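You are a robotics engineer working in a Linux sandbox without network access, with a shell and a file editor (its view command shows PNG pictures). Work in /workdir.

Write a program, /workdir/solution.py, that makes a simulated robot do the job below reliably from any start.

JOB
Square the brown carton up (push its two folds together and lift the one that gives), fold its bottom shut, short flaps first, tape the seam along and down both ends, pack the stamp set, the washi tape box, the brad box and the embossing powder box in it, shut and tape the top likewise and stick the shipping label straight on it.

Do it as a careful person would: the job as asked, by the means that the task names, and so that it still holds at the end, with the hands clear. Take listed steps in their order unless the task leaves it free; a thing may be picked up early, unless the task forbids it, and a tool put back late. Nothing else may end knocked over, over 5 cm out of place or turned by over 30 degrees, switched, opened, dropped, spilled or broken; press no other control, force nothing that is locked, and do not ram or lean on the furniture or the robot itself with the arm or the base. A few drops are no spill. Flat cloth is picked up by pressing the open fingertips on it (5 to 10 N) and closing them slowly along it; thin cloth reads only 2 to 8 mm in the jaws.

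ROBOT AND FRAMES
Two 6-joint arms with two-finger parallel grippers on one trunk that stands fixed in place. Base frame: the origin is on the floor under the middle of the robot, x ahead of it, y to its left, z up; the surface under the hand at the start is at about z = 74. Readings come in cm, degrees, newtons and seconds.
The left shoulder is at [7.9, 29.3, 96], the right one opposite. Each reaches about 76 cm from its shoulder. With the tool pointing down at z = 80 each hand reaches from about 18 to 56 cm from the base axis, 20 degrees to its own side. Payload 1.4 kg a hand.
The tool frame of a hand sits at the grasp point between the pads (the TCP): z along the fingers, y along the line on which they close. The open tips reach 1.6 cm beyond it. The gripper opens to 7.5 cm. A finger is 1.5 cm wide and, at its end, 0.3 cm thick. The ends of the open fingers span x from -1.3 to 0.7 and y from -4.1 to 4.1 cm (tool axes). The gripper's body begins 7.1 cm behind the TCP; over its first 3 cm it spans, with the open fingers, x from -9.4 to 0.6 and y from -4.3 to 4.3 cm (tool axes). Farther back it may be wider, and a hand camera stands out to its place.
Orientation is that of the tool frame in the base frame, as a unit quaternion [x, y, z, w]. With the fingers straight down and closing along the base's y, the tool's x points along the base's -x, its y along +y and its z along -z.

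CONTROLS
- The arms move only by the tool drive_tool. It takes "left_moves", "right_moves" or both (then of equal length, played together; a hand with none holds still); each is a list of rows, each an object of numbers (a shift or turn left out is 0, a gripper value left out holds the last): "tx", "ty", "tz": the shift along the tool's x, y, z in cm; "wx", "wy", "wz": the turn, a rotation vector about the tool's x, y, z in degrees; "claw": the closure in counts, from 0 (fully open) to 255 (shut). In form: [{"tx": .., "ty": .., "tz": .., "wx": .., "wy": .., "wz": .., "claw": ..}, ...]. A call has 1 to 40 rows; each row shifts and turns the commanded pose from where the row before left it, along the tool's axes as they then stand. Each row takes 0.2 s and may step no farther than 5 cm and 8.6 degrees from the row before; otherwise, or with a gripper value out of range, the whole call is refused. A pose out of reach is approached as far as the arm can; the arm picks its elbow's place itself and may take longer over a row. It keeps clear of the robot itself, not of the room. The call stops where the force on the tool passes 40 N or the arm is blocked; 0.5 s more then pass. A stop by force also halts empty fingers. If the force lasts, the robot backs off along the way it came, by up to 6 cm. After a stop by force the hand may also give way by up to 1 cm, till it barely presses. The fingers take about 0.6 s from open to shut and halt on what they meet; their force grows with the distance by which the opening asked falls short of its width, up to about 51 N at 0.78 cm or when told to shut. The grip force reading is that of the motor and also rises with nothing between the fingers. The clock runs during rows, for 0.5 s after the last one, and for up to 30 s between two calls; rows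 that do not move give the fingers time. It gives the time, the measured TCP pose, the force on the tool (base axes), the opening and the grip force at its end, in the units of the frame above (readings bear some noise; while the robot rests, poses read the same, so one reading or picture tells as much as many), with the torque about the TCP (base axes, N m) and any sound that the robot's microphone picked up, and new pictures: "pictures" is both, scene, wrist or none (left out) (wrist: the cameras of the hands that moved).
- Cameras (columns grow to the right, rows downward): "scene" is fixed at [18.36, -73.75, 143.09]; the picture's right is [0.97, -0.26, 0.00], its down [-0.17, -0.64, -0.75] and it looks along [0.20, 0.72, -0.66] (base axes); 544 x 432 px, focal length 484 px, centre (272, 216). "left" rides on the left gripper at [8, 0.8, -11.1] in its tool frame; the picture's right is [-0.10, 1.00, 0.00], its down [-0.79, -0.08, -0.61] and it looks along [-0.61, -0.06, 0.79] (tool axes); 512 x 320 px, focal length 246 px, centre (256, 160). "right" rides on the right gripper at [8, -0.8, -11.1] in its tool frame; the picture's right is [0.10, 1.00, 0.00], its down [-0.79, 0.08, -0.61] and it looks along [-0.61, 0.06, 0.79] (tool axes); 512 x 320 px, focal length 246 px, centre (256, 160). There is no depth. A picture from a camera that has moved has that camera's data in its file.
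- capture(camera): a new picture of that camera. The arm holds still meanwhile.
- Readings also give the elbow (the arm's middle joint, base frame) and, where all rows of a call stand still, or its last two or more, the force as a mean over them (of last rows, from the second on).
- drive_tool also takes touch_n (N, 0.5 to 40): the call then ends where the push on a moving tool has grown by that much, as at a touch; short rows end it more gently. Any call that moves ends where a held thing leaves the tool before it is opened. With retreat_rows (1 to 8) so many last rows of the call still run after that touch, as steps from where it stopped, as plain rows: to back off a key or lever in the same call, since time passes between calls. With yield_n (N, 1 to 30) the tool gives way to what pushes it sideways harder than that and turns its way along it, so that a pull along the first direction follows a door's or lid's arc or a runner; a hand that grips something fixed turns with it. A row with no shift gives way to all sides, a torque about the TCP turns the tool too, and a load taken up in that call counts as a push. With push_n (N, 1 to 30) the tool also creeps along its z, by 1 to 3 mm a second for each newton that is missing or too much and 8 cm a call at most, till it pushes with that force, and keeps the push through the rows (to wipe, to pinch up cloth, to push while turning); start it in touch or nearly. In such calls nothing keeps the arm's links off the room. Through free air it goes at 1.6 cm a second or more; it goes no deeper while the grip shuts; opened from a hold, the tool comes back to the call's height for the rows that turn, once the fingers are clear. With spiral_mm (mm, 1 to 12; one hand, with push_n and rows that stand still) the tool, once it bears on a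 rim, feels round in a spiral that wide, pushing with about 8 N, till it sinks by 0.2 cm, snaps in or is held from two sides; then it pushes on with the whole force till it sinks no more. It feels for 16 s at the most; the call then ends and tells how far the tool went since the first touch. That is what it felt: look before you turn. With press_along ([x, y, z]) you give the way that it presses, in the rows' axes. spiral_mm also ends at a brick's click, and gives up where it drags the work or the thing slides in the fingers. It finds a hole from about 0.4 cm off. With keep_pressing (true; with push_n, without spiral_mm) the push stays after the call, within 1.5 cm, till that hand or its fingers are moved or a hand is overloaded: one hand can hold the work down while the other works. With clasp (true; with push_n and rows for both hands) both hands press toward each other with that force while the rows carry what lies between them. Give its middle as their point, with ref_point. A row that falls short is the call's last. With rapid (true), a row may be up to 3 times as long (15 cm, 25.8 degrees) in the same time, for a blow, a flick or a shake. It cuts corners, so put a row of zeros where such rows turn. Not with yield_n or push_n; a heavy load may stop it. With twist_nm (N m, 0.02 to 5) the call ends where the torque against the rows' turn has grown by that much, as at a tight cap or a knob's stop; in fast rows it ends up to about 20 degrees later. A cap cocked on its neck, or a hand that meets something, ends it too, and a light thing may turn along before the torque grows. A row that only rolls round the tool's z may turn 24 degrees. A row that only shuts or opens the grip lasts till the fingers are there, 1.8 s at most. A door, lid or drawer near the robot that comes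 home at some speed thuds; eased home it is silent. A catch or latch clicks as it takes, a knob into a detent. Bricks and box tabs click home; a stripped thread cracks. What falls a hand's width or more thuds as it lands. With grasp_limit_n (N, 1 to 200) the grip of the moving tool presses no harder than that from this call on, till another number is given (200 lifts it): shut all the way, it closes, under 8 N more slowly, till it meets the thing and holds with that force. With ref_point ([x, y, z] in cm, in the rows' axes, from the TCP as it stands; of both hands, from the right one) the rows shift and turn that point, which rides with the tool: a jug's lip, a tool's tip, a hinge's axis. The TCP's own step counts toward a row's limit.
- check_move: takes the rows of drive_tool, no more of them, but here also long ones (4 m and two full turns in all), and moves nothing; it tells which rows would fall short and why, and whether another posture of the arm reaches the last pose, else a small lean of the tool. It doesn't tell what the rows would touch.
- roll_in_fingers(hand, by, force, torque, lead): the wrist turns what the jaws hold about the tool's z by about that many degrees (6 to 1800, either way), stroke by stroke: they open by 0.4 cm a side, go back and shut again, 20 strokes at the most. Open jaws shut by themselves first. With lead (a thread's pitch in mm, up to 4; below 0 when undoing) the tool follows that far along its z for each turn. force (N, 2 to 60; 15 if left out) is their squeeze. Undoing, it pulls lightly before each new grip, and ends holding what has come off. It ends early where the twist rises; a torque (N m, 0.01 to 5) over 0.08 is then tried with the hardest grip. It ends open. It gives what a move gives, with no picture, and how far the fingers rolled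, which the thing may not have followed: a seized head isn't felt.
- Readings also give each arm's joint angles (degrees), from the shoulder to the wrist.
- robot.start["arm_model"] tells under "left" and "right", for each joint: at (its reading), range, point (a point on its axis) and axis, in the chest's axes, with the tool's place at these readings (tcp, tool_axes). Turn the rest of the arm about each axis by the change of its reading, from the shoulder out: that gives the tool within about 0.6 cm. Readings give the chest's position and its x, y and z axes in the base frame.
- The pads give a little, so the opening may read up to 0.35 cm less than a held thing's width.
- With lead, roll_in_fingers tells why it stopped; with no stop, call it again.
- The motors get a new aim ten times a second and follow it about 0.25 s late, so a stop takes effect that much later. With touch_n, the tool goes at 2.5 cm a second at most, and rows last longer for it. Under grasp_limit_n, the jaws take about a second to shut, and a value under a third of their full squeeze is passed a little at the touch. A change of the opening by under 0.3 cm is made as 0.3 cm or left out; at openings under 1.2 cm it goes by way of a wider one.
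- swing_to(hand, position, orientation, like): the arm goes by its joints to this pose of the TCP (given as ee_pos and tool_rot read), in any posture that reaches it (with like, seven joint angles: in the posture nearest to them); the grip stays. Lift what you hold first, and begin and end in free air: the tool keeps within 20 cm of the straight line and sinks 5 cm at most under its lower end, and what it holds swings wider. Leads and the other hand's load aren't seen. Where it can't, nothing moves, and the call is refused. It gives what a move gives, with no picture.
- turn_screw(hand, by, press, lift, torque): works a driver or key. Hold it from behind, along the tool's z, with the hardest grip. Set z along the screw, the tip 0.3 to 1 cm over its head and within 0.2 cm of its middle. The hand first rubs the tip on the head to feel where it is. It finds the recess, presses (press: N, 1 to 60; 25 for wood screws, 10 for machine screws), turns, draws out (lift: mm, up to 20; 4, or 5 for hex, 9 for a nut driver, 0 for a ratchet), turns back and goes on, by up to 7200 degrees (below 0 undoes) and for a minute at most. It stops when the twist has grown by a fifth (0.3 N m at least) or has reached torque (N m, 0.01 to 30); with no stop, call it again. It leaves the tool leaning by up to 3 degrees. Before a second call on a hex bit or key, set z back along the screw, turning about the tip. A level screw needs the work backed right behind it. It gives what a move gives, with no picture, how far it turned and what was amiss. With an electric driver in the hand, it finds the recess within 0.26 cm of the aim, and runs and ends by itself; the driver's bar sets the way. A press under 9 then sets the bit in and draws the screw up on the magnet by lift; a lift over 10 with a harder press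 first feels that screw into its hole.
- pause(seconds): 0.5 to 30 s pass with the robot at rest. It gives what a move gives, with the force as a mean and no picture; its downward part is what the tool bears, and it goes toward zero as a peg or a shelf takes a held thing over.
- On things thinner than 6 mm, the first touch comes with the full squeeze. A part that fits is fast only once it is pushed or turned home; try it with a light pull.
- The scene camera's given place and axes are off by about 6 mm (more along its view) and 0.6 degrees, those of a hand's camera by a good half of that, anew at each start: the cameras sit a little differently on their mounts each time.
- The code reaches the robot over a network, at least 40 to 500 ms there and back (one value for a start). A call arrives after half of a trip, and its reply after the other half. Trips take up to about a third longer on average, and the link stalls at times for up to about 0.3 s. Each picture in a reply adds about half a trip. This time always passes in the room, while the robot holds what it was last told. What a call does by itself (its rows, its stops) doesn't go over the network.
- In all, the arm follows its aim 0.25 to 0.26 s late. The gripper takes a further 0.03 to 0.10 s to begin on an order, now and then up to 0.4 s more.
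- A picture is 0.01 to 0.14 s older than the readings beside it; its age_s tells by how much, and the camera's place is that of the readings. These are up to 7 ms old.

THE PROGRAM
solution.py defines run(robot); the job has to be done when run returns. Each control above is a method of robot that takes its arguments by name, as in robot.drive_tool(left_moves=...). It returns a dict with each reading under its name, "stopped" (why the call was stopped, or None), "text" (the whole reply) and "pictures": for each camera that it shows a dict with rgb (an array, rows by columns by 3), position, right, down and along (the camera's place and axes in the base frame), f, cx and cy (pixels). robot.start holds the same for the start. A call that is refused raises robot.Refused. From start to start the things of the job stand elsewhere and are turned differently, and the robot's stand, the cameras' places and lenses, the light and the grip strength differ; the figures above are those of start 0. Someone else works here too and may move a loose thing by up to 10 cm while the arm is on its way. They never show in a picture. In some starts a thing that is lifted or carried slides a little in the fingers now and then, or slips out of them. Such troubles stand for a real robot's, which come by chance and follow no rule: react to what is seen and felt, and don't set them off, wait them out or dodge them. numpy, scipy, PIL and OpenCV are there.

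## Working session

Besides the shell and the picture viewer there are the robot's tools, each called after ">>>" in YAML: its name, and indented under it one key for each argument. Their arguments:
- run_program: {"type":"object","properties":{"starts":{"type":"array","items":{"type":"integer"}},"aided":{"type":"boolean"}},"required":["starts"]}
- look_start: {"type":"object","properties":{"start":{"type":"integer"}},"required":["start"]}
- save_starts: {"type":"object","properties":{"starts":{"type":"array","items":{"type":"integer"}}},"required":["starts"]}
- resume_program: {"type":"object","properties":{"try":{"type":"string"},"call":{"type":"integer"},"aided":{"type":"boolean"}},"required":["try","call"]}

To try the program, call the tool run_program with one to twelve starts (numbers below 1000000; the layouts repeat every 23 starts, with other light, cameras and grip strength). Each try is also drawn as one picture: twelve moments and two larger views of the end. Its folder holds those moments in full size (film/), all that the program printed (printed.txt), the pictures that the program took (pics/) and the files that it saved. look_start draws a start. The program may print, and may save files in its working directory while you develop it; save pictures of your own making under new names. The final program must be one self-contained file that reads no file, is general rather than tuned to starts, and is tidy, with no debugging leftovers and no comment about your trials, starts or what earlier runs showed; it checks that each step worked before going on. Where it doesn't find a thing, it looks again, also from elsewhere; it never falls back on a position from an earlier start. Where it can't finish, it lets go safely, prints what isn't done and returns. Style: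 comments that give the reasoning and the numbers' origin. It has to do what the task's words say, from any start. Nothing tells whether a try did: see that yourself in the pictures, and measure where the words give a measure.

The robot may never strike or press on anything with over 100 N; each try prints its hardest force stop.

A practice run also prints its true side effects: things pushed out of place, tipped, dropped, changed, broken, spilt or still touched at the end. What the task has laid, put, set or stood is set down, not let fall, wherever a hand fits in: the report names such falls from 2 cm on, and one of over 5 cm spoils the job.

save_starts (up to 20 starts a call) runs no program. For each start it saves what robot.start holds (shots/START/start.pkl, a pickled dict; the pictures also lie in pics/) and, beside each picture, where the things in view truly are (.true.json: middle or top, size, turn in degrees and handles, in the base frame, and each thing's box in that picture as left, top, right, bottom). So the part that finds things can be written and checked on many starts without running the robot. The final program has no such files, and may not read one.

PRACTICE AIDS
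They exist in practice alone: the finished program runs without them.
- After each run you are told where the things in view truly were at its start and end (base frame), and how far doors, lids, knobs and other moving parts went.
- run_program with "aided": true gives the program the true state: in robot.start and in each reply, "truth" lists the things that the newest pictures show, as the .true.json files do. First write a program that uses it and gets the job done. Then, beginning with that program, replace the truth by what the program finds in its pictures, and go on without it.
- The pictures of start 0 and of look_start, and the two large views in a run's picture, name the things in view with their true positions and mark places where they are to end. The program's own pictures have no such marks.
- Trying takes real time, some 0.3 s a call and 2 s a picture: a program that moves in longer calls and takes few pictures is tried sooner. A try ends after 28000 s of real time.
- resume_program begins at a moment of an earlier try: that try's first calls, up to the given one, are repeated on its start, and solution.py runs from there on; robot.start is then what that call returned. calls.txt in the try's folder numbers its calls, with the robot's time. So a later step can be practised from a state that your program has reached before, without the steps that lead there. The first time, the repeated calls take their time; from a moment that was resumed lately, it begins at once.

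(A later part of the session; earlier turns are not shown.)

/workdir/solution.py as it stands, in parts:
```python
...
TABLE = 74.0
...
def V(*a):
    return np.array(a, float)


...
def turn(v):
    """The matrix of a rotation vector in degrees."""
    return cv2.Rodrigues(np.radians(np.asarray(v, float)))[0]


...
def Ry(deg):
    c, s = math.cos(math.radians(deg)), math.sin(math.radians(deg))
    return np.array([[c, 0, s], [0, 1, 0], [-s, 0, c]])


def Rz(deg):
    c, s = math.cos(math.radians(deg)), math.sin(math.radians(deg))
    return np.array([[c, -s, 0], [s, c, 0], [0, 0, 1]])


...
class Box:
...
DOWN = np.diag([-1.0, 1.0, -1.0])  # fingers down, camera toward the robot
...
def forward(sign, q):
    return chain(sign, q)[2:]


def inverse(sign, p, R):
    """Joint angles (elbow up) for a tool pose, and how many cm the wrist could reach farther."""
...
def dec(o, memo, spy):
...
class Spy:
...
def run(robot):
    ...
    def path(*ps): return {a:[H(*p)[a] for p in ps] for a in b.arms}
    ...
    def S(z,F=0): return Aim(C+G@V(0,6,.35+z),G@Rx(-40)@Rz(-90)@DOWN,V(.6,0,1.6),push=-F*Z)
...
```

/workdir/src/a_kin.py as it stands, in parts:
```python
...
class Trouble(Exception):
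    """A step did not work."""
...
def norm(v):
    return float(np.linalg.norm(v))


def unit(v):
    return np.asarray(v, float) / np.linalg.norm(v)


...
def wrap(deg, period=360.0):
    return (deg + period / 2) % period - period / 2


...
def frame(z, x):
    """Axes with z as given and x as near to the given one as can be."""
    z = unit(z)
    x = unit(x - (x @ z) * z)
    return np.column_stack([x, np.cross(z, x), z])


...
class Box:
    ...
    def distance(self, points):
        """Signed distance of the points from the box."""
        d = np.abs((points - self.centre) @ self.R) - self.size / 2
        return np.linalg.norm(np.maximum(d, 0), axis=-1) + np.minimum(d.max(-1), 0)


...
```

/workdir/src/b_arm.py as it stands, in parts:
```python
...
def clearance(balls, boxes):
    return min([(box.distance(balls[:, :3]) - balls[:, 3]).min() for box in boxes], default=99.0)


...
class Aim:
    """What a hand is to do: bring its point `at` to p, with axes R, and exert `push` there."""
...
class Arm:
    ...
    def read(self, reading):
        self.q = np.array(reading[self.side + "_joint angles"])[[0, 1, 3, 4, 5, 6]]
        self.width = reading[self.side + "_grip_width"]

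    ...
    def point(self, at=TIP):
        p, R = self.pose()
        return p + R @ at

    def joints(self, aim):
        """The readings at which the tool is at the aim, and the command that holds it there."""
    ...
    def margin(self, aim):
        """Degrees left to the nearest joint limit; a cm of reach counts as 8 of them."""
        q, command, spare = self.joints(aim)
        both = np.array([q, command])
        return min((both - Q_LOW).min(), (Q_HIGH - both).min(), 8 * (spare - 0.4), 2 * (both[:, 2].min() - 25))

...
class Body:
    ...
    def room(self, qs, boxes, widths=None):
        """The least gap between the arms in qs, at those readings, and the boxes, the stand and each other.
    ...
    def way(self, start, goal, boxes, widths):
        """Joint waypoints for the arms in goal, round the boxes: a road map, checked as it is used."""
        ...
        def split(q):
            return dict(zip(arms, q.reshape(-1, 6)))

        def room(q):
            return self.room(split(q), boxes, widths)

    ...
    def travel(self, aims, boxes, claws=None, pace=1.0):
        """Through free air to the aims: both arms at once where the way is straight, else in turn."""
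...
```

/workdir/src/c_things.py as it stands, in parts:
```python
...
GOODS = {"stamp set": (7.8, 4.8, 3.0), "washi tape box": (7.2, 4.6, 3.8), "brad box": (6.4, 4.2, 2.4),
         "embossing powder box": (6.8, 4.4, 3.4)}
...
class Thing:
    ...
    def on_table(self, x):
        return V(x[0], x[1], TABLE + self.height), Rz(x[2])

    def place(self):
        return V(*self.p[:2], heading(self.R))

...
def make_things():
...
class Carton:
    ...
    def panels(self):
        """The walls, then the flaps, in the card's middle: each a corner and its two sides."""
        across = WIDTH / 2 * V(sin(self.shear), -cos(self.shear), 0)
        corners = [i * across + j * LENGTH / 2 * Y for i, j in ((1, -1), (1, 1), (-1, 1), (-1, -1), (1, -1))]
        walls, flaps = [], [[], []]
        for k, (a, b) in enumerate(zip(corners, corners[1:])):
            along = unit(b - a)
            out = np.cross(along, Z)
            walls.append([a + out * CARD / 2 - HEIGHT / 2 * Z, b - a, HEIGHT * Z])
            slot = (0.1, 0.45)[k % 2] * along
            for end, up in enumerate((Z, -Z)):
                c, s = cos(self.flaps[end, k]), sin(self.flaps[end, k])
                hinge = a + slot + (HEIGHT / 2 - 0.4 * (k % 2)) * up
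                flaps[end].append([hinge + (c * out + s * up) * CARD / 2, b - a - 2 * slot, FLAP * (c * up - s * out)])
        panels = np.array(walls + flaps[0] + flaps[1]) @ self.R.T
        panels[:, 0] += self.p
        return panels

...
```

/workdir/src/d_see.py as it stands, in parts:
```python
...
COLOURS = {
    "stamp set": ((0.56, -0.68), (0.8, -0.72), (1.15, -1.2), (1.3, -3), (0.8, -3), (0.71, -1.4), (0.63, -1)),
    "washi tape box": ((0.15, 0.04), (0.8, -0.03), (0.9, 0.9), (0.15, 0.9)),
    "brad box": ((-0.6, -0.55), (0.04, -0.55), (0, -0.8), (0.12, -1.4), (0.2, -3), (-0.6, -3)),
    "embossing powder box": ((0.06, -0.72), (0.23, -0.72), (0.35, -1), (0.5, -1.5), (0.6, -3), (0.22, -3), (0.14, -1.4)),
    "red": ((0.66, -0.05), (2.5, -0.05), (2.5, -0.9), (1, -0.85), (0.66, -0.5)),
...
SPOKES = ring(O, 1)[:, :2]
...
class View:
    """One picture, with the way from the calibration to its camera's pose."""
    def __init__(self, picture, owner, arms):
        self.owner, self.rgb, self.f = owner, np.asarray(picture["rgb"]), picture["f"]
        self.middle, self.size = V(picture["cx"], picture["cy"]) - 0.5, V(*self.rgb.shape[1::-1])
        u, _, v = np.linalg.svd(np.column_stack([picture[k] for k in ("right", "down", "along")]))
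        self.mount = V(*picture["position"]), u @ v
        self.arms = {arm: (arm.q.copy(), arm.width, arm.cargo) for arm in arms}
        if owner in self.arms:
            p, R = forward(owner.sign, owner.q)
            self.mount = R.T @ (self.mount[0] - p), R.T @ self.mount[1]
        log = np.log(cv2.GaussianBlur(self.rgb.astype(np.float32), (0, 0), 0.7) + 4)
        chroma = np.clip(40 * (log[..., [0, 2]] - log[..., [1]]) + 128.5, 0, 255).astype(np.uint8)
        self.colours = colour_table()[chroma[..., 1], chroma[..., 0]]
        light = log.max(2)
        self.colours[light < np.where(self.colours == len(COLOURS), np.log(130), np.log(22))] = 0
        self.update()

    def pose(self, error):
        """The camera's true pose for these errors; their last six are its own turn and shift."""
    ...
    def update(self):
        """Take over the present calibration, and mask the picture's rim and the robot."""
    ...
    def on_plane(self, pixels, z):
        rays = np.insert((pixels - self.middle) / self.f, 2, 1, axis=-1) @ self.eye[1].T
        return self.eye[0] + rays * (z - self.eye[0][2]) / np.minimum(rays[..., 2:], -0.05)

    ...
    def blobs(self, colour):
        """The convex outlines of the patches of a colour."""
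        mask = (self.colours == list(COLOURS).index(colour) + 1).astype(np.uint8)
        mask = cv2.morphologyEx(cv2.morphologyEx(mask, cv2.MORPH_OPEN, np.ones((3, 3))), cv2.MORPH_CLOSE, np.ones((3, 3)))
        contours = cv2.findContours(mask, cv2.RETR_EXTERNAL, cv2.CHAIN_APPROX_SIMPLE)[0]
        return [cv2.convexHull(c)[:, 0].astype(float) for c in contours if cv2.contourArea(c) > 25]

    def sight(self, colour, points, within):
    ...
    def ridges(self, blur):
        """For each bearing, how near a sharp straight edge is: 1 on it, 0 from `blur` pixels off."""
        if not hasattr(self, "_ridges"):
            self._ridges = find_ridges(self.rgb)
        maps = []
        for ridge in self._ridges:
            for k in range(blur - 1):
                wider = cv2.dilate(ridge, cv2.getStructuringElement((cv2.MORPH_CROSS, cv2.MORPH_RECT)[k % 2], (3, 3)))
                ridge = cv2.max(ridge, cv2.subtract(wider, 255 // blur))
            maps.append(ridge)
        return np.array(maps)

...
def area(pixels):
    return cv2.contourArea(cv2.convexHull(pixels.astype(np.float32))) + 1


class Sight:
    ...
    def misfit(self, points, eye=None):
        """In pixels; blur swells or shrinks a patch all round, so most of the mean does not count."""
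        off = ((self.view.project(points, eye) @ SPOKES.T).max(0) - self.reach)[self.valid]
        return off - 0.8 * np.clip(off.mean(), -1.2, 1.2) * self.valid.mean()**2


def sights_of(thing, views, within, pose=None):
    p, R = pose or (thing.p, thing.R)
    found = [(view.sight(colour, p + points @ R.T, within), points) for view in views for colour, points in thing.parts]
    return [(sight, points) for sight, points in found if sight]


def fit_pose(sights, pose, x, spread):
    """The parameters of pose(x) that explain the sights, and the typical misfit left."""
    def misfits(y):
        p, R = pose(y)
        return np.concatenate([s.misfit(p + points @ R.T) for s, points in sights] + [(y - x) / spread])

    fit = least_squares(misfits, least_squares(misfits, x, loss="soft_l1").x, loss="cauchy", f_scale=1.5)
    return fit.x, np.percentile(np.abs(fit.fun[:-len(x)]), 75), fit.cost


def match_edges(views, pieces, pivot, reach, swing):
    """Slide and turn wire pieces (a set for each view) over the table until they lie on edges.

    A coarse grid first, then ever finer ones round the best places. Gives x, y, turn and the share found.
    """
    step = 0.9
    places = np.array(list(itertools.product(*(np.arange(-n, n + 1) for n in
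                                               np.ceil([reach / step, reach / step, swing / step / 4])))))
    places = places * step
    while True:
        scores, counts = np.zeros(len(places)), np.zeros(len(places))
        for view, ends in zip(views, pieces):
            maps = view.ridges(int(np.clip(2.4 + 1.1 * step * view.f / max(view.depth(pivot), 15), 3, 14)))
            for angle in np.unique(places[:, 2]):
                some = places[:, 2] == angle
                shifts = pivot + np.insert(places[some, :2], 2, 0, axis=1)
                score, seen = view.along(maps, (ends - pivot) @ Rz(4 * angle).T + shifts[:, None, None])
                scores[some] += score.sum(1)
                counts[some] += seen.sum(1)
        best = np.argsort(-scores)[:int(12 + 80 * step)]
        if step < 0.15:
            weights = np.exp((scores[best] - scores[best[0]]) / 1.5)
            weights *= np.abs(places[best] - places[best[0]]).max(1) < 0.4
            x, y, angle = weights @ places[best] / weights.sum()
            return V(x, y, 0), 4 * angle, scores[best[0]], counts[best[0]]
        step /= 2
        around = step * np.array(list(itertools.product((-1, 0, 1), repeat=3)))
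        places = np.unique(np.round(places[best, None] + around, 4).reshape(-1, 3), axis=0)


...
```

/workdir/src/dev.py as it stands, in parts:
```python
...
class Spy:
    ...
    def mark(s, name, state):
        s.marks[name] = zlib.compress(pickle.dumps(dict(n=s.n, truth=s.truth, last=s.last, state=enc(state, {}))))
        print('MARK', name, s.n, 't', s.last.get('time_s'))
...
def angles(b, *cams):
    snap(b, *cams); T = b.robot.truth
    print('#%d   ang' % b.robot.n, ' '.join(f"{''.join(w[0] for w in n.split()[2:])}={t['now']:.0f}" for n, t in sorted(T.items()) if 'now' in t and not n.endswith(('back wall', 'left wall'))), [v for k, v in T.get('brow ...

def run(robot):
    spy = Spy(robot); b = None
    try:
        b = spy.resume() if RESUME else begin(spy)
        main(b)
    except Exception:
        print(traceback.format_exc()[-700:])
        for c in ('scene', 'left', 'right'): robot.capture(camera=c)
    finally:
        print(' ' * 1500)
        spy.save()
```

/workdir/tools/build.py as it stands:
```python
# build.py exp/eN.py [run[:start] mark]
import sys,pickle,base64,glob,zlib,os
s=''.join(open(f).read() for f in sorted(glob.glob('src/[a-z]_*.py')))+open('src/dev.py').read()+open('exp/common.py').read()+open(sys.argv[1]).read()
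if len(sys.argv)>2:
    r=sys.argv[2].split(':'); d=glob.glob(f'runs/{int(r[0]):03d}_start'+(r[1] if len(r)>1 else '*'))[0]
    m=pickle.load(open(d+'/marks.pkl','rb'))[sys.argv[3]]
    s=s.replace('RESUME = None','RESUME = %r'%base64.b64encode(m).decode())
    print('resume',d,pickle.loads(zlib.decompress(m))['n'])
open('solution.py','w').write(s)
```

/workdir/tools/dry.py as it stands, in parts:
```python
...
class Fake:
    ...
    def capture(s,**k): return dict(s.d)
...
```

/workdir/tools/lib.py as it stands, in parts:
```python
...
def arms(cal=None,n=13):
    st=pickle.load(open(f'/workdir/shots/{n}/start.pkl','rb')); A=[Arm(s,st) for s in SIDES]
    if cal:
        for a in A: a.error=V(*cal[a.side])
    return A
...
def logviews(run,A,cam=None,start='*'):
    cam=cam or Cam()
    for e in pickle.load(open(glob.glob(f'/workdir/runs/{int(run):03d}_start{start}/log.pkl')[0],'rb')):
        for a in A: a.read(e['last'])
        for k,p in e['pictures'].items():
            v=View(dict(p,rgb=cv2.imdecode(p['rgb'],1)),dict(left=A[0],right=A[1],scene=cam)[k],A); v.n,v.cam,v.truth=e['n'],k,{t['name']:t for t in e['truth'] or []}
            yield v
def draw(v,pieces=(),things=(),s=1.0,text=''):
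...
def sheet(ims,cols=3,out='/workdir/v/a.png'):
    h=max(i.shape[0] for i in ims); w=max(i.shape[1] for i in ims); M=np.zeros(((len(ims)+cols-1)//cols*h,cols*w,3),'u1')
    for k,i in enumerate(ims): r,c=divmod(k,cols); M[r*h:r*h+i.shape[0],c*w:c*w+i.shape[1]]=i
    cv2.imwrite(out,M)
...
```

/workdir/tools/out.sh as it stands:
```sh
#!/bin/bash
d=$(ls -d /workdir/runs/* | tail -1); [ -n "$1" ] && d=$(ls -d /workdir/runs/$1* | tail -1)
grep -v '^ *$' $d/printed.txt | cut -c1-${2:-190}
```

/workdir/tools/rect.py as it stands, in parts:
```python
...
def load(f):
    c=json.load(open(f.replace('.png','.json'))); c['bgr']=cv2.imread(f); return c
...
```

View /workdir/v/a.png

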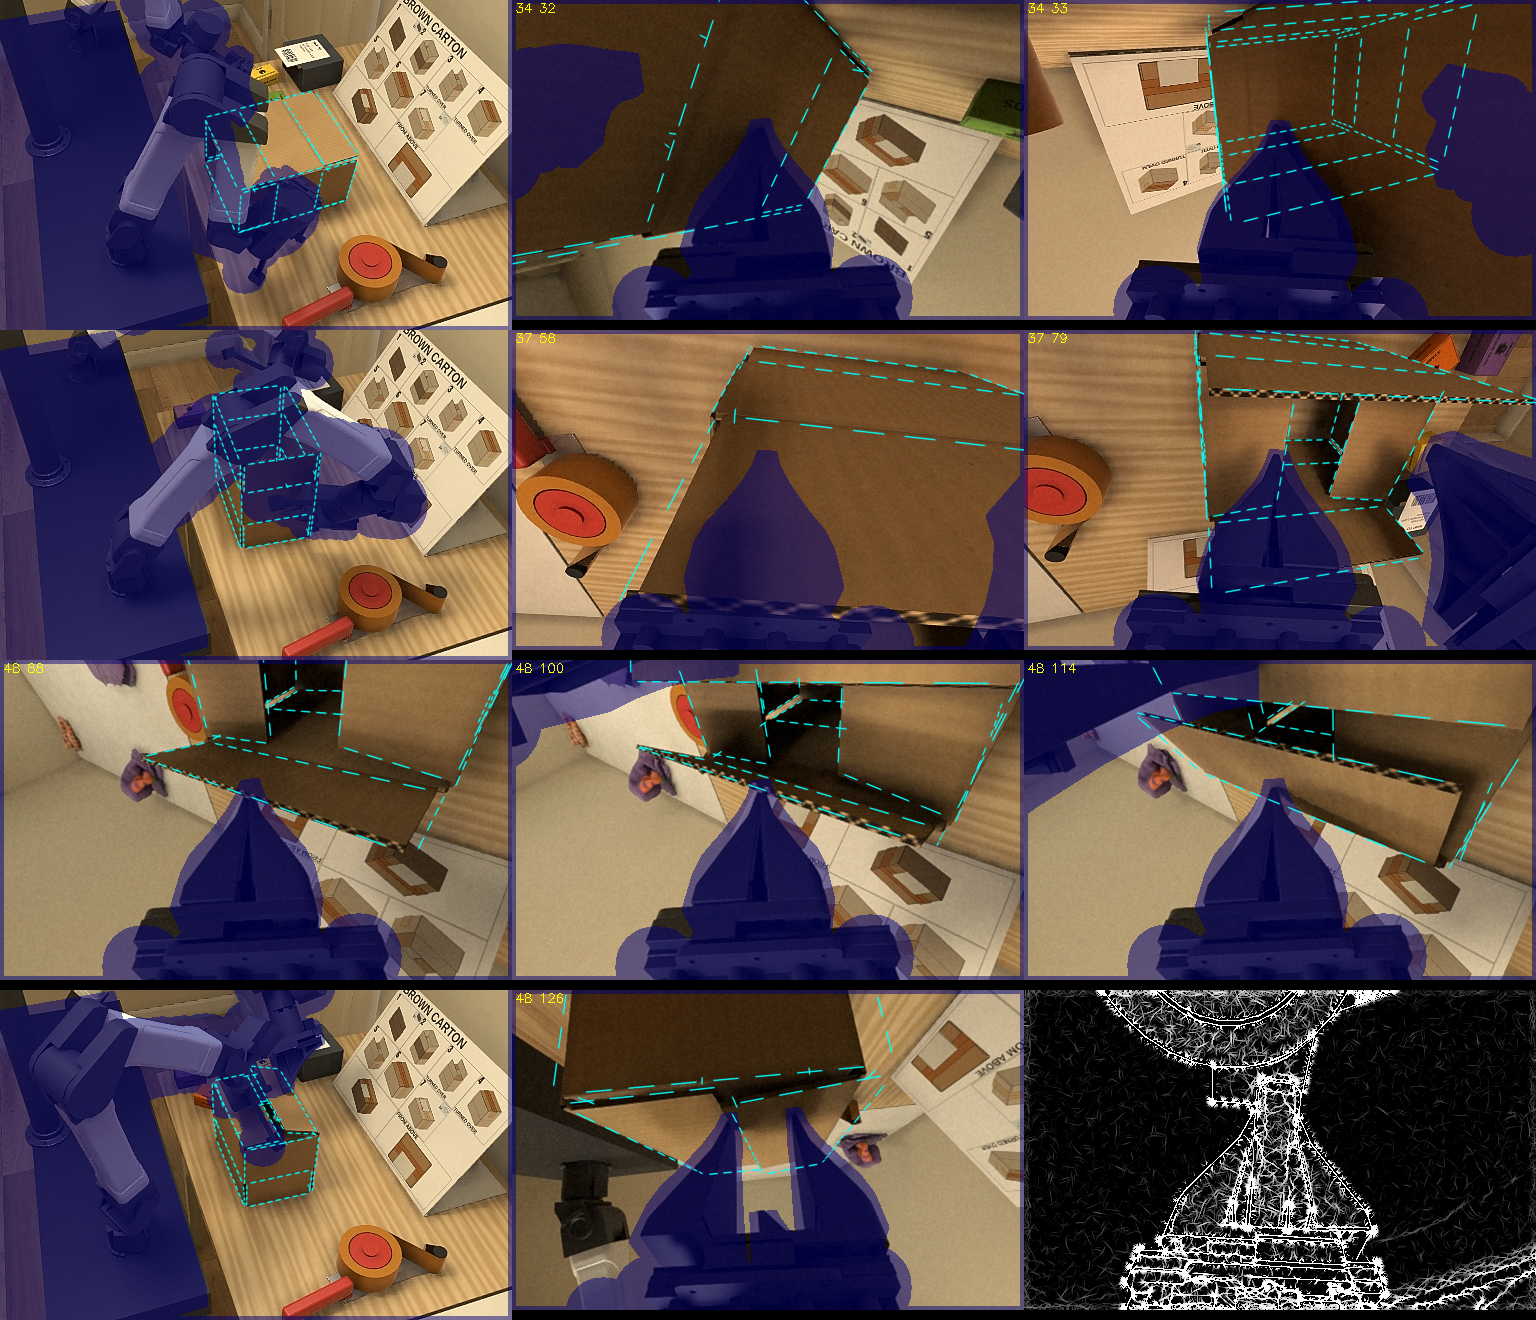

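```bash
cd /workdir; python - <<'E'
s=open('src/c_things.py').read()
s=s.replace("slot = (0.1, 0.45)[k % 2] * along","slot = 0.35 * along")
open('src/c_things.py','w').write(s)
s=open('src/d_see.py').read()
s=s.replace('''        mask = (self.colours == list(COLOURS).index(colour) + 1).astype(np.uint8)
        mask = cv2.morphologyEx(cv2.morphologyEx(mask, cv2.MORPH_OPEN, np.ones((3, 3))), cv2.MORPH_CLOSE, np.ones((3, 3)))
        contours = cv2.findContours(mask, cv2.RETR_EXTERNAL, cv2.CHAIN_APPROX_SIMPLE)[0]
        return [cv2.convexHull(c)[:, 0].astype(float) for c in contours if cv2.contourArea(c) > 25]
''','''        if colour not in self._blobs:
            mask = (self.colours == list(COLOURS).index(colour) + 1).astype(np.uint8)
            for operation in (cv2.MORPH_CLOSE, cv2.MORPH_OPEN):
                mask = cv2.morphologyEx(mask, operation, np.ones((3, 3)))
            contours = cv2.findContours(mask, cv2.RETR_EXTERNAL, cv2.CHAIN_APPROX_SIMPLE)[0]
            hulls = [(cv2.convexHull(c)[:, 0].astype(float), cv2.contourArea(c)) for c in contours]
            self._blobs[colour] = [hull for hull, filled in hulls if filled > max(25, 0.5 * area(hull))]
        return self._blobs[colour]
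''')
s=s.replace('''        self.update()

    def pose(self''','''        self._blobs, self._ridges = {}, None
        self.update()

    def pose(self''').replace('if not hasattr(self, "_ridges"):','if self._ridges is None:')
s=s.replace('''def match_edges(''','''def agreement(sights, p, R):
    """About the number of sights that this pose explains."""
    return sum(np.exp(-(s.misfit(p + points @ R.T) / 2.5)**2).sum() for s, points in sights) / len(SPOKES)


def locate(thing, views, plausible):
    """Try the thing under each patch of its colour, turned every way; gives the best place and its agreement."""
    colour, points = thing.parts[0]
    part, found, tried = points.mean(0), [(0.0, None)], []
    for view in views:
        for blob in view.blobs(colour):
            spot = view.on_plane((blob.min(0) + blob.max(0)) / 2, TABLE + thing.height + part[2])
            if not plausible(spot) or any(norm(spot - other) < 1 for other in tried):
                continue
            tried.append(spot)
            for yaw in range(-90, 90, 45) if len(thing.parts) == 1 else range(-180, 180, 20):
                x = V(*(spot - Rz(yaw) @ part)[:2], yaw)
                for within in (5, 2):
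                    sights = sights_of(thing, views, within, thing.on_table(x))
                    if len({id(points) for _, points in sights}) < len(thing.parts):
                        break
                    x = fit_pose(sights, thing.on_table, x, V(5, 5, 60))
                else:
                    found.append((agreement(sights, *thing.on_table(x)), x))
    return max(found, key=lambda f: f[0])


def match_edges(''')
s=s.replace('''explain the sights, and the typical misfit left."""''','''explain the sights; `spread` is how far each may stray."""''')
s=s.replace('''    fit = least_squares(misfits, least_squares(misfits, x, loss="soft_l1").x, loss="cauchy", f_scale=1.5)
    return fit.x, np.percentile(np.abs(fit.fun[:-len(x)]), 75), fit.cost
''','''    return least_squares(misfits, least_squares(misfits, x, loss="soft_l1", ftol=1e-3).x, loss="cauchy", ftol=1e-4).x
''')
open('src/d_see.py','w').write(s)
E
cat > src/e_bench.py <<'E'


# --------------------------------------------------------------- the workplace

CAMERA, CAMERA_RAY = V(8, 0, -11.1), unit(V(-0.37, 0, 0.976))  # the ray passes clear of the shut fingers
PARK = {"left": V(30, 34, 100), "right": V(30, -38, 100)}
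# How far each part of the calibration may be off, from the robot's description.
ARM_SPREAD = V(2, 2.5, 2.5, 5, 3, 3, 1.5, 1.5, 1.5, 2, 1, 1, 0.3, 0.3, 0.3, 0.25, 0.25, 0.25)
SCENE_SPREAD = V(0.6, 0.6, 0.6, 0.8, 0.8, 0.8)


class SceneCamera:
    side = "scene"

    def __init__(self):
        self.error = np.zeros(6)


class Bench(Body):
    """The robot together with what it knows of the table and the things on it."""

    def __init__(self, robot):
        super().__init__(robot)
        self.scene, self.things, self.carton = SceneCamera(), make_things(), None
        self.gun, self.label = self.things["tape gun"], self.things["label"]
        self.table = Box((75, 0, TABLE - 5), np.eye(3), (120, 200, 10))
        self.near_edge, self.leaflet = None, []
        self.rng = np.random.default_rng(1)

    def obstacles(self, *but):
        solids = [thing for thing in (*self.things.values(), self.carton) if thing and thing.p is not None]
        return [self.table] + self.leaflet + [box for thing in solids if thing not in but for box in thing.boxes()]

    def go(self, aims, claws=None, but=(), pace=1.0):
        self.travel(aims, self.obstacles(*but), claws, pace)

    def parked(self, arm):
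        return Aim(PARK[arm.side], DOWN)

    def park(self, *arms):
        self.go({arm: self.parked(arm) for arm in arms})

    def look(self, *cameras):
        return [View(self.robot.capture(camera=c.side)["pictures"][c.side], c, self.arms) for c in cameras]

    def viewpoints(self, arm, target, near, far, lean, count):
        """Reachable free aims from which the hand's camera sees the target, with their joint angles."""
        boxes, found = self.obstacles(), []
        blinds = [box for box in boxes if box.distance(target) > 3]
        to_ray = frame(CAMERA_RAY, X).T
        for _ in range(60 * count):
            ray = unit(-Z + lean * V(*self.rng.normal(size=2), 0))
            eye = target - self.rng.uniform(near, far) * ray
            aim = Aim(eye, frame(ray, self.rng.normal(size=3)) @ to_ray, CAMERA)
            if arm.margin(aim) > 8:
                q, line = arm.joints(aim)[0], np.c_[np.linspace(target, eye, 30), np.zeros(30)]
                if self.room({arm: q}, boxes) > 4.5 and clearance(line, blinds) > 1:
                    found.append((aim, q))
                    if len(found) == count:
                        break
        return found

    def peer(self, arm, target, near, far, elsewhere=False):
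        """A picture of the target from a viewpoint that is quick to reach, or from any other."""
        points = self.viewpoints(arm, target, near, far, 0.35, 1 if elsewhere else 25)
        if not points:
            return []
        self.go({arm: min(points, key=lambda point: norm(point[1] - arm.q))[0]})
        return self.look(arm)

    # ------------------------------------------------------------ calibration

    def adjust(self, views, within):
        """Fit both arms, the cameras and the things' places to all the pictures at once."""
        things = [thing for thing in self.things.values() if thing.p is not None]
        owners = [*self.arms, self.scene]
        sights = [(k, *sight) for k, thing in enumerate(things) for sight in sights_of(thing, views, within)]
        spread = np.r_[ARM_SPREAD, ARM_SPREAD, SCENE_SPREAD]

        def misfits(x):
            errors = dict(zip(owners, np.split(x[:42], [18, 36])))
            eyes = {view: view.pose(errors[view.owner]) for view in views}
            poses = [thing.on_table(y) for thing, y in zip(things, x[42:].reshape(-1, 3))]
            off = [s.misfit(poses[k][0] + points @ poses[k][1].T, eyes[s.view]) for k, s, points in sights]
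            # The spokes of a patch err together, so the priors are repeated to keep their weight.
            return np.concatenate(off + [x[:42] / spread / 2] * 12)

        x = np.concatenate([owner.error for owner in owners] + [thing.place() for thing in things])
        x = least_squares(misfits, x, loss="soft_l1" if within > 3 else "cauchy", ftol=1e-4, max_nfev=25).x
        for owner, error in zip(owners, np.split(x[:42], [18, 36])):
            owner.error = error
        for thing, y in zip(things, x[42:].reshape(-1, 3)):
            thing.p, thing.R = thing.on_table(y)
        for view in views:
            view.update()
        for arm in self.arms:
            arm.aim = Aim(*arm.pose(arm.sent - arm.lead), at=O)
        return {owner: sum(agreement([(s, points)], things[k].p, things[k].R) for k, s, points in sights
                           if s.view.owner is owner) for owner in owners}

    def discover(self, views):
        """A first place for each thing not yet found, from whichever single picture shows it best."""
        for thing in self.things.values():
            if thing.p is None:
                tries = [locate(thing, [view], self.plausible(thing)) for view in views]
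                share, x = max(tries, key=lambda t: t[0])
                if share > 0.6 * len(thing.parts):
                    thing.p, thing.R = thing.on_table(x)

    def plausible(self, thing):
        """The test of a spot: within the arms' reach, and not on the gun, whose tape is orange too."""
        def test(spot):
            gun = thing is not self.gun and self.gun.p is not None and self.gun.boxes()
            return 14 < spot[0] < 82 and abs(spot[1]) < 72 and not (gun and clearance(V(*spot, 0)[None], gun) < 2)
        return test

    def survey(self):
        """Find everything, and learn where the hands truly are: their readings are some cm off."""
        # Until the leaflet is measured, all that lies beyond the hands' usual reach counts as taken.
        self.leaflet = [Box((80, 0, 85), np.eye(3), (40, 200, 36)), Box((75, 0, 79), np.eye(3), (120, 200, 6))]
        self.go({arm: self.parked(arm) for arm in self.arms}, dict.fromkeys(self.arms, 0))
        views = self.look(self.scene)
        for arm, y in ((self.left, 14), (self.right, -32), (self.left, -4), (self.right, -12)):
            if y in (14, -32) or any(thing.p is None for thing in self.things.values()):
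                self.go({arm: Aim(V(27, y, 120), Ry(-5) @ DOWN, CAMERA)})
                views += self.look(arm)
                self.park(arm)
            self.discover(views)
        missing = [thing.name for thing in self.things.values() if thing.p is None]
        if missing:
            raise Trouble("cannot see the " + " or the ".join(missing))
        self.adjust(views, 9)
        middle = np.mean([self.things[name].p for name in GOODS], axis=0)
        for arm in self.arms:
            points = self.viewpoints(arm, middle, 28, 55, 0.55, 150)
            if arm is self.right:
                points += self.viewpoints(arm, self.gun.p, 28, 45, 0.55, 30)
            chosen = [(None, arm.q)]
            while len(chosen) < 11:  # postures as unlike as can be, the wrist's roll counting less
                chosen.append(max(points, key=lambda a: min(norm((a[1] - q) * V(1, 1, 1, 1, 1.3, 0.5)) for _, q in chosen)))
            chosen.pop(0)
            while chosen:
                aim, _ = chosen.pop(int(np.argmin([norm(q - arm.q) for _, q in chosen])))
                self.go({arm: aim})
                views += self.look(arm)
            self.park(arm)
        self.adjust(views, 8)
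        print(self.adjust(views, 2.5).values())
        return views
E
cat > exp/common.py <<'E'
def begin(spy):
    return Bench(spy)
E
cat > exp/e20.py <<'E'
def main(b):
    views=b.survey()
    for o in (*b.arms,b.scene): print(o.side,o.error)
    T=b.robot.truth
    for t in b.things.values():
        u=T.get({'label':'shipping label','tape gun':'red tape gun'}.get(t.name,t.name))
        if u: print(t.name,t.place(),t.place()-V(*u['centre'][:2],u['yaw']))
    b.robot.mark('seen',b)
E
cat > /tmp/t.py <<'E'
exec(open('/workdir/tools/lib.py').read())
class R0: pass
for n in range(23):
    r=R0(); r.start=st=pickle.load(open(f'/workdir/shots/{n}/start.pkl','rb')); b=Bench(r); t0=time.time()
    vs=[View(st['pictures'][c.side],c,b.arms) for c in (b.scene,*b.arms)]
    b.discover(vs)
    T={t['name']:t for t in json.load(open(f'/workdir/shots/{n}/pics/000_scene.true.json'))['things']}
    o=[]
    for t in b.things.values():
        u=T.get({'label':'shipping label','tape gun':'red tape gun'}.get(t.name,t.name))
        o.append('   --   ' if t.p is None else '%4.1f/%3.0f'%(norm(t.p[:2]-u['centre'][:2]),wrap(t.place()[2]-u['yaw']-90*(t.name=='label'),180)) if u else '%.0f,%.0f'%tuple(t.p[:2]))
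    print(n,*o,'%.1fs'%(time.time()-t0))
E
python /tmp/t.py
```

```text
0  1.6/  3    --     1.8/ -0    --       --       --    0.4s
1  1.1/ -1  1.5/ -1  1.7/ -2  1.1/  0 41,-52  1.7/ -1 0.4s
2    --       --       --     1.9/ -1  1.4/  2    --    0.4s
3  0.4/  0  4.0/  3  0.5/ -1  0.5/ -1    --       --    0.4s
4  1.2/ -0  1.7/  2  1.1/  0  1.0/ -2    --     1.1/  0 0.3s
5  1.2/ -1    --     2.7/ -2  3.8/ -6    --     2.8/ -1 0.4s
6  0.9/ -2  2.1/ -3  0.6/ -1  1.1/ -3    --     0.8/ -0 0.4s
7  2.0/ -0  2.7/ -3  2.6/  0  3.0/ -4 48,-52  1.3/  0 0.3s
8    --     3.2/ -0  1.6/  4  2.0/ -0    --     1.8/ -1 0.3s
9  0.6/ -0  2.0/  3  0.8/  0  0.9/ -1 56,-51  0.7/ -1 0.4s
10  1.0/ -2  0.4/ -5    --     1.5/ -3    --     3.3/ -3 0.4s
11  1.2/  0  0.8/  4  1.0/  2  2.7/  3    --     0.9/ -1 0.5s
12  0.5/ -0  1.8/  3  0.6/ -3  0.4/  3 42,-52  0.5/ -1 0.4s
13  2.9/  2    --     3.5/  4  3.0/  2 43,-43  2.0/ -1 0.4s
14  2.2/  2    --     2.8/ -0  3.3/  1    --     0.4/ -0 0.4s
15  1.0/ -3  1.0/ -1  0.4/  1  0.2/ -0    --     0.2/ -0 0.4s
16  1.2/  0  1.3/ -9  1.9/ -1  2.1/  1 46,-53  2.5/ -0 0.4s
17  0.8/ -1  0.7/  2    --     1.3/  5  2.6/  2  3.0/  1 0.3s
18  0.5/  1    --     0.9/ -1  1.9/  1    --     0.5/  0 0.4s
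19  1.2/  0  0.6/ -0  1.1/  4  0.8/ -3 48,-51  1.3/  1 0.5s
20  1.4/  0  5.8/  2  1.1/ -4  1.3/  2    --     1.4/ -0 0.4s
21  1.2/ -2  1.1/ -2  1.3/  1  1.2/ -0    --     1.0/ -1 0.4s
22  1.5/  1    --     1.3/ -2  1.3/  0    --     1.1/  0 0.3s
```

```bash
cd /workdir; python tools/build.py exp/e20.py
```

```text
(no output)
```

>>> run_program:
  starts: [13,2]
  aided: true

```text
start 13: the program ran to its end; ended at 29 s after 17 calls; force stops 0; side effects: none; picture: runs/061_start13/film.png
truly, at the start (base frame, cm): brown carton middle [36.8, -6.3, 74.2], turned -91.0 degrees; stamp set middle [31.6, 10.8, 75.5], turned -42.0 degrees; brown carton inside top [32.6, -6.2, 81.3], turned -91.0 degrees; washi tape box middle [28.4, 20.3, 75.9], turned 1.0 degrees; brad box middle [46.5, 8.0, 75.2], turned 86.0 degrees; embossing powder box middle [46.3, 18.0, 75.7], turned 12.0 degrees; shipping label middle [56.2, 17.2, 81.5], turned -87.0 degrees; brown carton left bottom flap middle [28.9, -3.1, 74.8], turned to 0.0 degrees (shut 90.0, open 0.0); brown carton front bottom flap middle [28.4, -6.1, 74.2], turned to 0.0 degrees (shut 90.0, open 0.0); brown carton back bottom flap middle [28.1, -20.1, 75.1], turned to 0.0 degrees (shut 90.0, open 0.0); brown carton left wall middle [36.9, -3.3, 74.8], turned to 2.0 degrees (shut 90.0, open 0.0); brown carton right bottom flap middle [28.4, -23.1, 74.4], turned to -0.0 degrees (shut 90.0, open 0.0); brown carton back wall middle [36.5, -20.3, 75.1], turned to 178.0 degrees (shut 90.0, open 0.0); brown carton right wall middle [36.4, -23.3, 74.4], turned to 2.0 degrees (shut 90.0, open 0.0); brown carton left top flap middle [44.9, -3.5, 74.8], turned to 0.0 degrees (shut 90.0, open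 0.0); brown carton front top flap middle [45.2, -6.5, 74.2], turned to 0.0 degrees (shut 90.0, open 0.0)
truly, at the end (base frame, cm): brown carton middle [36.8, -6.3, 74.2], turned -91.0 degrees; stamp set middle [31.6, 10.8, 75.5], turned -42.0 degrees; brown carton inside top [32.6, -6.2, 81.3], turned -91.0 degrees; washi tape box middle [28.4, 20.3, 75.9], turned 1.0 degrees; brad box middle [46.5, 8.0, 75.2], turned 86.0 degrees; embossing powder box middle [46.3, 18.0, 75.7], turned 12.0 degrees; shipping label middle [56.2, 17.2, 81.5], turned -87.0 degrees; red tape gun middle [42.4, -41.9, 76.9], turned 10.0 degrees; brown carton right bottom flap middle [28.4, -23.1, 74.4], turned to -0.0 degrees (shut 90.0, open 0.0); brown carton right wall middle [36.4, -23.3, 74.4], turned to 2.0 degrees (shut 90.0, open 0.0); brown carton back bottom flap middle [28.1, -20.1, 75.1], turned to 0.0 degrees (shut 90.0, open 0.0); brown carton back wall middle [36.5, -20.3, 75.1], turned to 178.0 degrees (shut 90.0, open 0.0); brown carton right top flap middle [44.4, -23.5, 74.4], turned to -0.0 degrees (shut 90.0, open 0.0); brown carton back top flap middle [44.8, -20.5, 75.1], turned to 0.0 degrees (shut 90.0, open 0.0); label feeder middle [58.8, 17.3, 77.7], turned -87.0 degrees; folded purple t-shirt middle [33.5, -71.9, 77.0], turned -89.0 degrees
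truly, parts that move: brown carton left bottom flap turns from 90 (shut) to 0 (open) degrees: 0 at the start, 0 to 0 on the way, 0 at the end; brown carton front bottom flap turns from 90 (shut) to 0 (open) degrees: 0 at the start, 0 to 0 on the way, 0 at the end; brown carton back bottom flap turns from 90 (shut) to 0 (open) degrees: 0 at the start, 0 to 0 on the way, 0 at the end; brown carton left wall turns from 90 (shut) to 0 (open) degrees: 2 at the start, 2 to 2 on the way, 2 at the end; brown carton right bottom flap turns from 90 (shut) to 0 (open) degrees: -0 at the start, -0 to -0 on the way, -0 at the end; brown carton back wall turns from 90 (shut) to 0 (open) degrees: 178 at the start, 178 to 178 on the way, 178 at the end; brown carton right wall turns from 90 (shut) to 0 (open) degrees: 2 at the start, 2 to 2 on the way, 2 at the end; brown carton left top flap turns from 90 (shut) to 0 (open) degrees: 0 at the start, 0 to 0 on the way, 0 at the end
Traceback (most recent call last):
  File "solution.py", line 1018, in run
    main(b)
    ~~~~^^^
  File "solution.py", line 1028, in main
    views=b.survey()
  File "solution.py", line 929, in survey
    raise Trouble("cannot see the " + " or the ".join(missing))
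<run_path>.Trouble: cannot see the stamp set or the washi tape box or the brad box or the embossing powder box or the label

start 2: the program ran to its end; ended at 28 s after 17 calls; force stops 0; side effects: none; picture: runs/061_start2/film.png
truly, at the start (base frame, cm): stamp set middle [29.1, 4.6, 75.5], turned 161.0 degrees; brown carton inside top [25.3, -15.5, 81.3], turned -68.0 degrees; washi tape box middle [23.1, 16.6, 75.9], turned -5.0 degrees; brad box middle [41.5, 8.3, 75.2], turned -69.0 degrees; embossing powder box middle [49.5, -10.8, 75.7], turned -55.0 degrees; shipping label middle [53.1, 12.2, 81.5], turned -93.0 degrees; brown carton back wall middle [34.5, -26.9, 75.1], turned to 178.0 degrees (shut 90.0, open 0.0); brown carton back top flap middle [42.2, -23.7, 75.1], turned to 0.0 degrees (shut 90.0, open 0.0); brown carton back bottom flap middle [26.7, -30.1, 75.1], turned to 0.0 degrees (shut 90.0, open 0.0); brown carton left wall middle [28.0, -11.1, 74.8], turned to 2.0 degrees (shut 90.0, open 0.0); brown carton front top flap middle [36.9, -10.7, 74.2], turned to 0.0 degrees (shut 90.0, open 0.0); brown carton left top flap middle [35.4, -8.1, 74.8], turned to 0.0 degrees (shut 90.0, open 0.0); brown carton front bottom flap middle [21.4, -17.1, 74.2], turned to 0.0 degrees (shut 90.0, open 0.0); brown carton left bottom flap middle [20.6, -14.2, 74.8], turned to 0.0 degrees (shut 90.0, open 0.0); red tape gun middle [37.4, -46.9, 76.9], turned 10.0 degrees; carton leaflet middle [65.8, -18.4, 87.3], turned -91.0 degrees
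truly, at the end (base frame, cm): brown carton middle [29.1, -13.9, 74.2], turned -68.0 degrees; stamp set middle [29.1, 4.6, 75.5], turned 161.0 degrees; brown carton inside top [25.3, -15.5, 81.3], turned -68.0 degrees; washi tape box middle [23.1, 16.6, 75.9], turned -5.0 degrees; brad box middle [41.5, 8.3, 75.2], turned -69.0 degrees; embossing powder box middle [49.5, -10.8, 75.7], turned -55.0 degrees; shipping label middle [53.1, 12.2, 81.5], turned -93.0 degrees; red tape gun middle [37.4, -46.9, 76.9], turned 10.0 degrees; brown carton back bottom flap middle [26.7, -30.1, 75.1], turned to 0.0 degrees (shut 90.0, open 0.0); brown carton back wall middle [34.5, -26.9, 75.1], turned to 178.0 degrees (shut 90.0, open 0.0); brown carton back top flap middle [42.2, -23.7, 75.1], turned to 0.0 degrees (shut 90.0, open 0.0); brown carton front bottom flap middle [21.4, -17.1, 74.2], turned to 0.0 degrees (shut 90.0, open 0.0); brown carton left bottom flap middle [20.6, -14.2, 74.8], turned to 0.0 degrees (shut 90.0, open 0.0); brown carton left wall middle [28.0, -11.1, 74.8], turned to 2.0 degrees (shut 90.0, open 0.0); brown carton front top flap middle [36.9, -10.7, 74.2], turned to 0.0 degrees (shut 90.0, open 0.0); brown carton left top flap middle [35.4, -8.1, 74.8], turned to 0.0 degrees (shut 90.0, open 0.0)
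truly, parts that move: brown carton back wall turns from 90 (shut) to 0 (open) degrees: 178 at the start, 178 to 178 on the way, 178 at the end; brown carton back top flap turns from 90 (shut) to 0 (open) degrees: 0 at the start, 0 to 0 on the way, 0 at the end; brown carton back bottom flap turns from 90 (shut) to 0 (open) degrees: 0 at the start, 0 to 0 on the way, 0 at the end; brown carton left wall turns from 90 (shut) to 0 (open) degrees: 2 at the start, 2 to 2 on the way, 2 at the end; brown carton front top flap turns from 90 (shut) to 0 (open) degrees: 0 at the start, 0 to 0 on the way, 0 at the end; brown carton left top flap turns from 90 (shut) to 0 (open) degrees: 0 at the start, 0 to 0 on the way, 0 at the end; brown carton front bottom flap turns from 90 (shut) to 0 (open) degrees: 0 at the start, 0 to 0 on the way, 0 at the end; brown carton left bottom flap turns from 90 (shut) to 0 (open) degrees: 0 at the start, 0 to 0 on the way, 0 at the end
Traceback (most recent call last):
  File "solution.py", line 1018, in run
    main(b)
    ~~~~^^^
  File "solution.py", line 1028, in main
    views=b.survey()
  File "solution.py", line 929, in survey
    raise Trouble("cannot see the " + " or the ".join(missing))
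<run_path>.Trouble: cannot see the stamp set or the washi tape box or the brad box or the embossing powder box
```

```bash
cd /workdir; ls runs | tail -3
```

```text
060_start13
061_start13
061_start2
```

```bash
cd /workdir; cat > /tmp/t.py <<'E'
exec(open('/workdir/tools/lib.py').read())
A=arms(); ims=[draw(v,s=.7,text=str(v.n)) for v in logviews(61,A,start=13) if v.n]
sheet(ims[:6],3)
E
python /tmp/t.py
```

```text
(no output)
```

View /workdir/v/a.png

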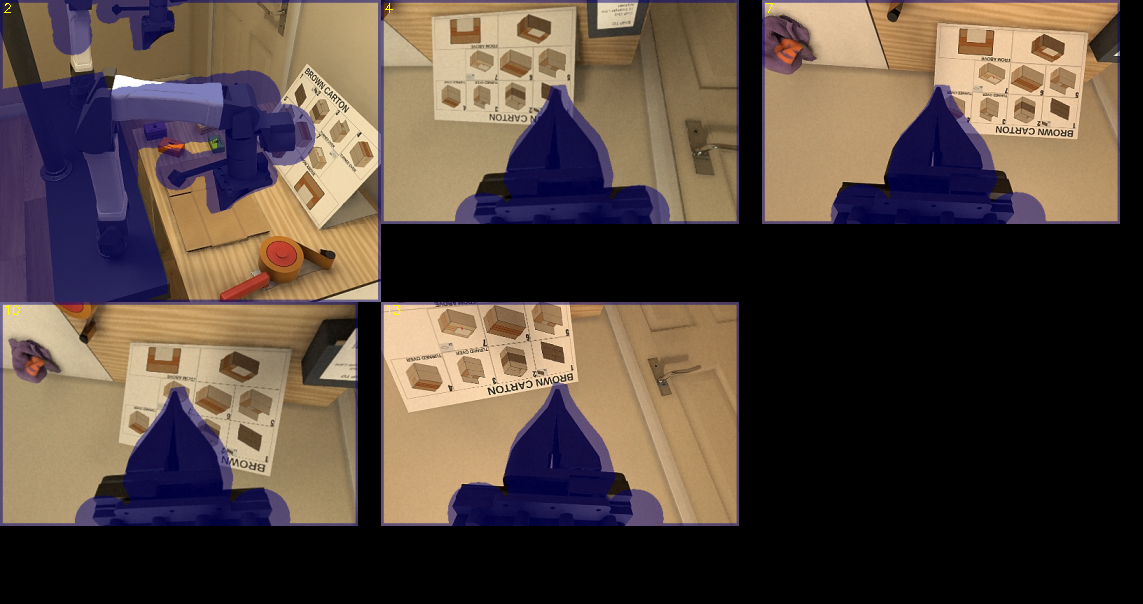

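```bash
cd /workdir; python - <<'E'
s=open('src/e_bench.py').read()
s=s.replace('PARK = {"left": V(30, 34, 100), "right": V(30, -38, 100)}','# Parked, the right arm is out of the scene camera\'s way.\nPARK = {"left": Aim(V(30, 40, 94), Rz(20) @ DOWN), "right": Aim(V(12, -56, 94), Rz(-75) @ DOWN)}')
s=s.replace('''    def parked(self, arm):
        return Aim(PARK[arm.side], DOWN)

    def park(self, *arms):
        self.go({arm: self.parked(arm) for arm in arms})
''','''    def park(self, *arms, claws=None):
        self.go({arm: PARK[arm.side] for arm in arms}, claws)
''')
a=s.index("        self.go({arm: self.parked(arm) for arm in self.arms}, dict"); b=s.index("        missing = [")
s=s[:a]+'''        self.park(*self.arms, claws=dict.fromkeys(self.arms, 0))
        views = self.look(self.scene)
        self.discover(views)
        for k, (x, y) in enumerate(((42, 12), (42, -45), (56, 8), (48, -15), (32, 22), (36, -55))):
            if k < 2 or any(thing.p is None for thing in self.things.values()):
                arm = self.left if y > 0 else self.right
                views += self.peer(arm, V(x, y, TABLE), 40, 50)
                self.discover(views)
        self.park(*self.arms)
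'''+s[b:]
s=s.replace("blinds = [box for box in boxes if box.distance(target) > 3]","blinds = [box for box in boxes if box.distance(target) > 5]")
open('src/e_bench.py','w').write(s)
E
cat > tools/dry.py <<'E'
# dry run of solution.py with perfect following and the start's pictures
import sys,pickle,json,os,glob
sys.path.insert(0,'/workdir'); os.makedirs('/tmp/dry',exist_ok=True); os.chdir('/tmp/dry')
import solution as S, numpy as np
n=sys.argv[1]
class Fake:
    class Refused(Exception): pass
    def __init__(s):
        s.start=pickle.load(open(f'/workdir/shots/{n}/start.pkl','rb')); s.pics=s.start['pictures']
        s.d=dict(s.start); s.d['text']=''; s.d['stopped']=None; s.d.pop('pictures'); s.rows=0
        if S.RESUME:
            d=pickle.loads(S.zlib.decompress(S.base64.b64decode(S.RESUME))); s.d.update(d['last']); s.d['truth']=[]; s.start=s.d
            b=S.dec(d['state'],{},None); b=getattr(b,'body',b)
            for a in b.arms: s.d[a.side+'_joint angles']=list(np.insert(a.sent,2,0))
        s.P={h:S.forward(g,np.delete(s.d[h+'_joint angles'],2)) for h,g in (('left',1),('right',-1))}
    def drive_tool(s,**k):
        for h,g in (('left',1),('right',-1)):
            p,R=s.P[h]; m=99
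            for r in k.get(h+'_moves',[]):
                p=p+R@[r.get(a,0) for a in('tx','ty','tz')]; R=R@S.turn([r.get(a,0) for a in('wx','wy','wz')])
                q,sp=S.inverse(g,p,R); mm=min((q-S.Q_LOW).min(),(S.Q_HIGH-q).min(),8*sp)
                if mm<m: m,qq=mm,q
                if 'claw' in r: s.d[h+'_grip_width']=7.5*(1-r['claw']/255)
            if m<1.2: print('!! margin',h,round(m,1),np.round(qq))
            s.P[h]=p,R; s.d[h+'_joint angles']=list(np.insert(S.inverse(g,p,R)[0],2,0))
        return dict(s.d)
    def capture(s,camera): 
        p=dict(s.pics[camera])
        if camera!='scene': p['rgb']=p['rgb']*0
        return dict(pictures={camera:p})
    def pause(s,**k): return dict(s.d)
S.run(Fake())
E
python tools/build.py exp/e20.py; time python tools/dry.py 13
```

```text
Traceback (most recent call last):
  File "/workdir/solution.py", line 1017, in run
    main(b)
    ~~~~^^^
  File "/workdir/solution.py", line 1027, in main
    views=b.survey()
  File "/workdir/solution.py", line 928, in survey
    raise Trouble("cannot see the " + " or the ".join(missing))
solution.Trouble: cannot see the washi tape box

                                                                                                                                                                                                                                                                                                                                                                                                                                                                                                                                                                                                                                                                                                                                                                                                                                                                                                                                                                                                                                                                                                                                                                                                                                                                                              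                                                                                                                                                                                                                                                              
real	0m1.358s
user	0m1.467s
sys	0m0.052s
```

```bash
cd /workdir; sed -i "s/        print(' ' \* 1500)/        print('\\\\n'.join(['.'] * 12))/" src/dev.py; grep -n "join(\['" src/dev.py; sed -i 's/^grep -v .*printed.txt/grep -v "^[ .]*$" $d\/printed.txt/' tools/out.sh; python tools/build.py exp/e20.py; time python tools/dry.py 7 | grep -v '^\.$'
```

```text
76:        print('\n'.join(['.'] * 12))
Traceback (most recent call last):
  File "/workdir/solution.py", line 1017, in run
    main(b)
    ~~~~^^^
  File "/workdir/solution.py", line 1027, in main
    views=b.survey()
  File "/workdir/solution.py", line 928, in survey
    raise Trouble("cannot see the " + " or the ".join(missing))
solution.Trouble: cannot see the stamp set or the washi tape box or the brad box or the embossing powder box

real	0m1.260s
user	0m1.399s
sys	0m0.044s
```

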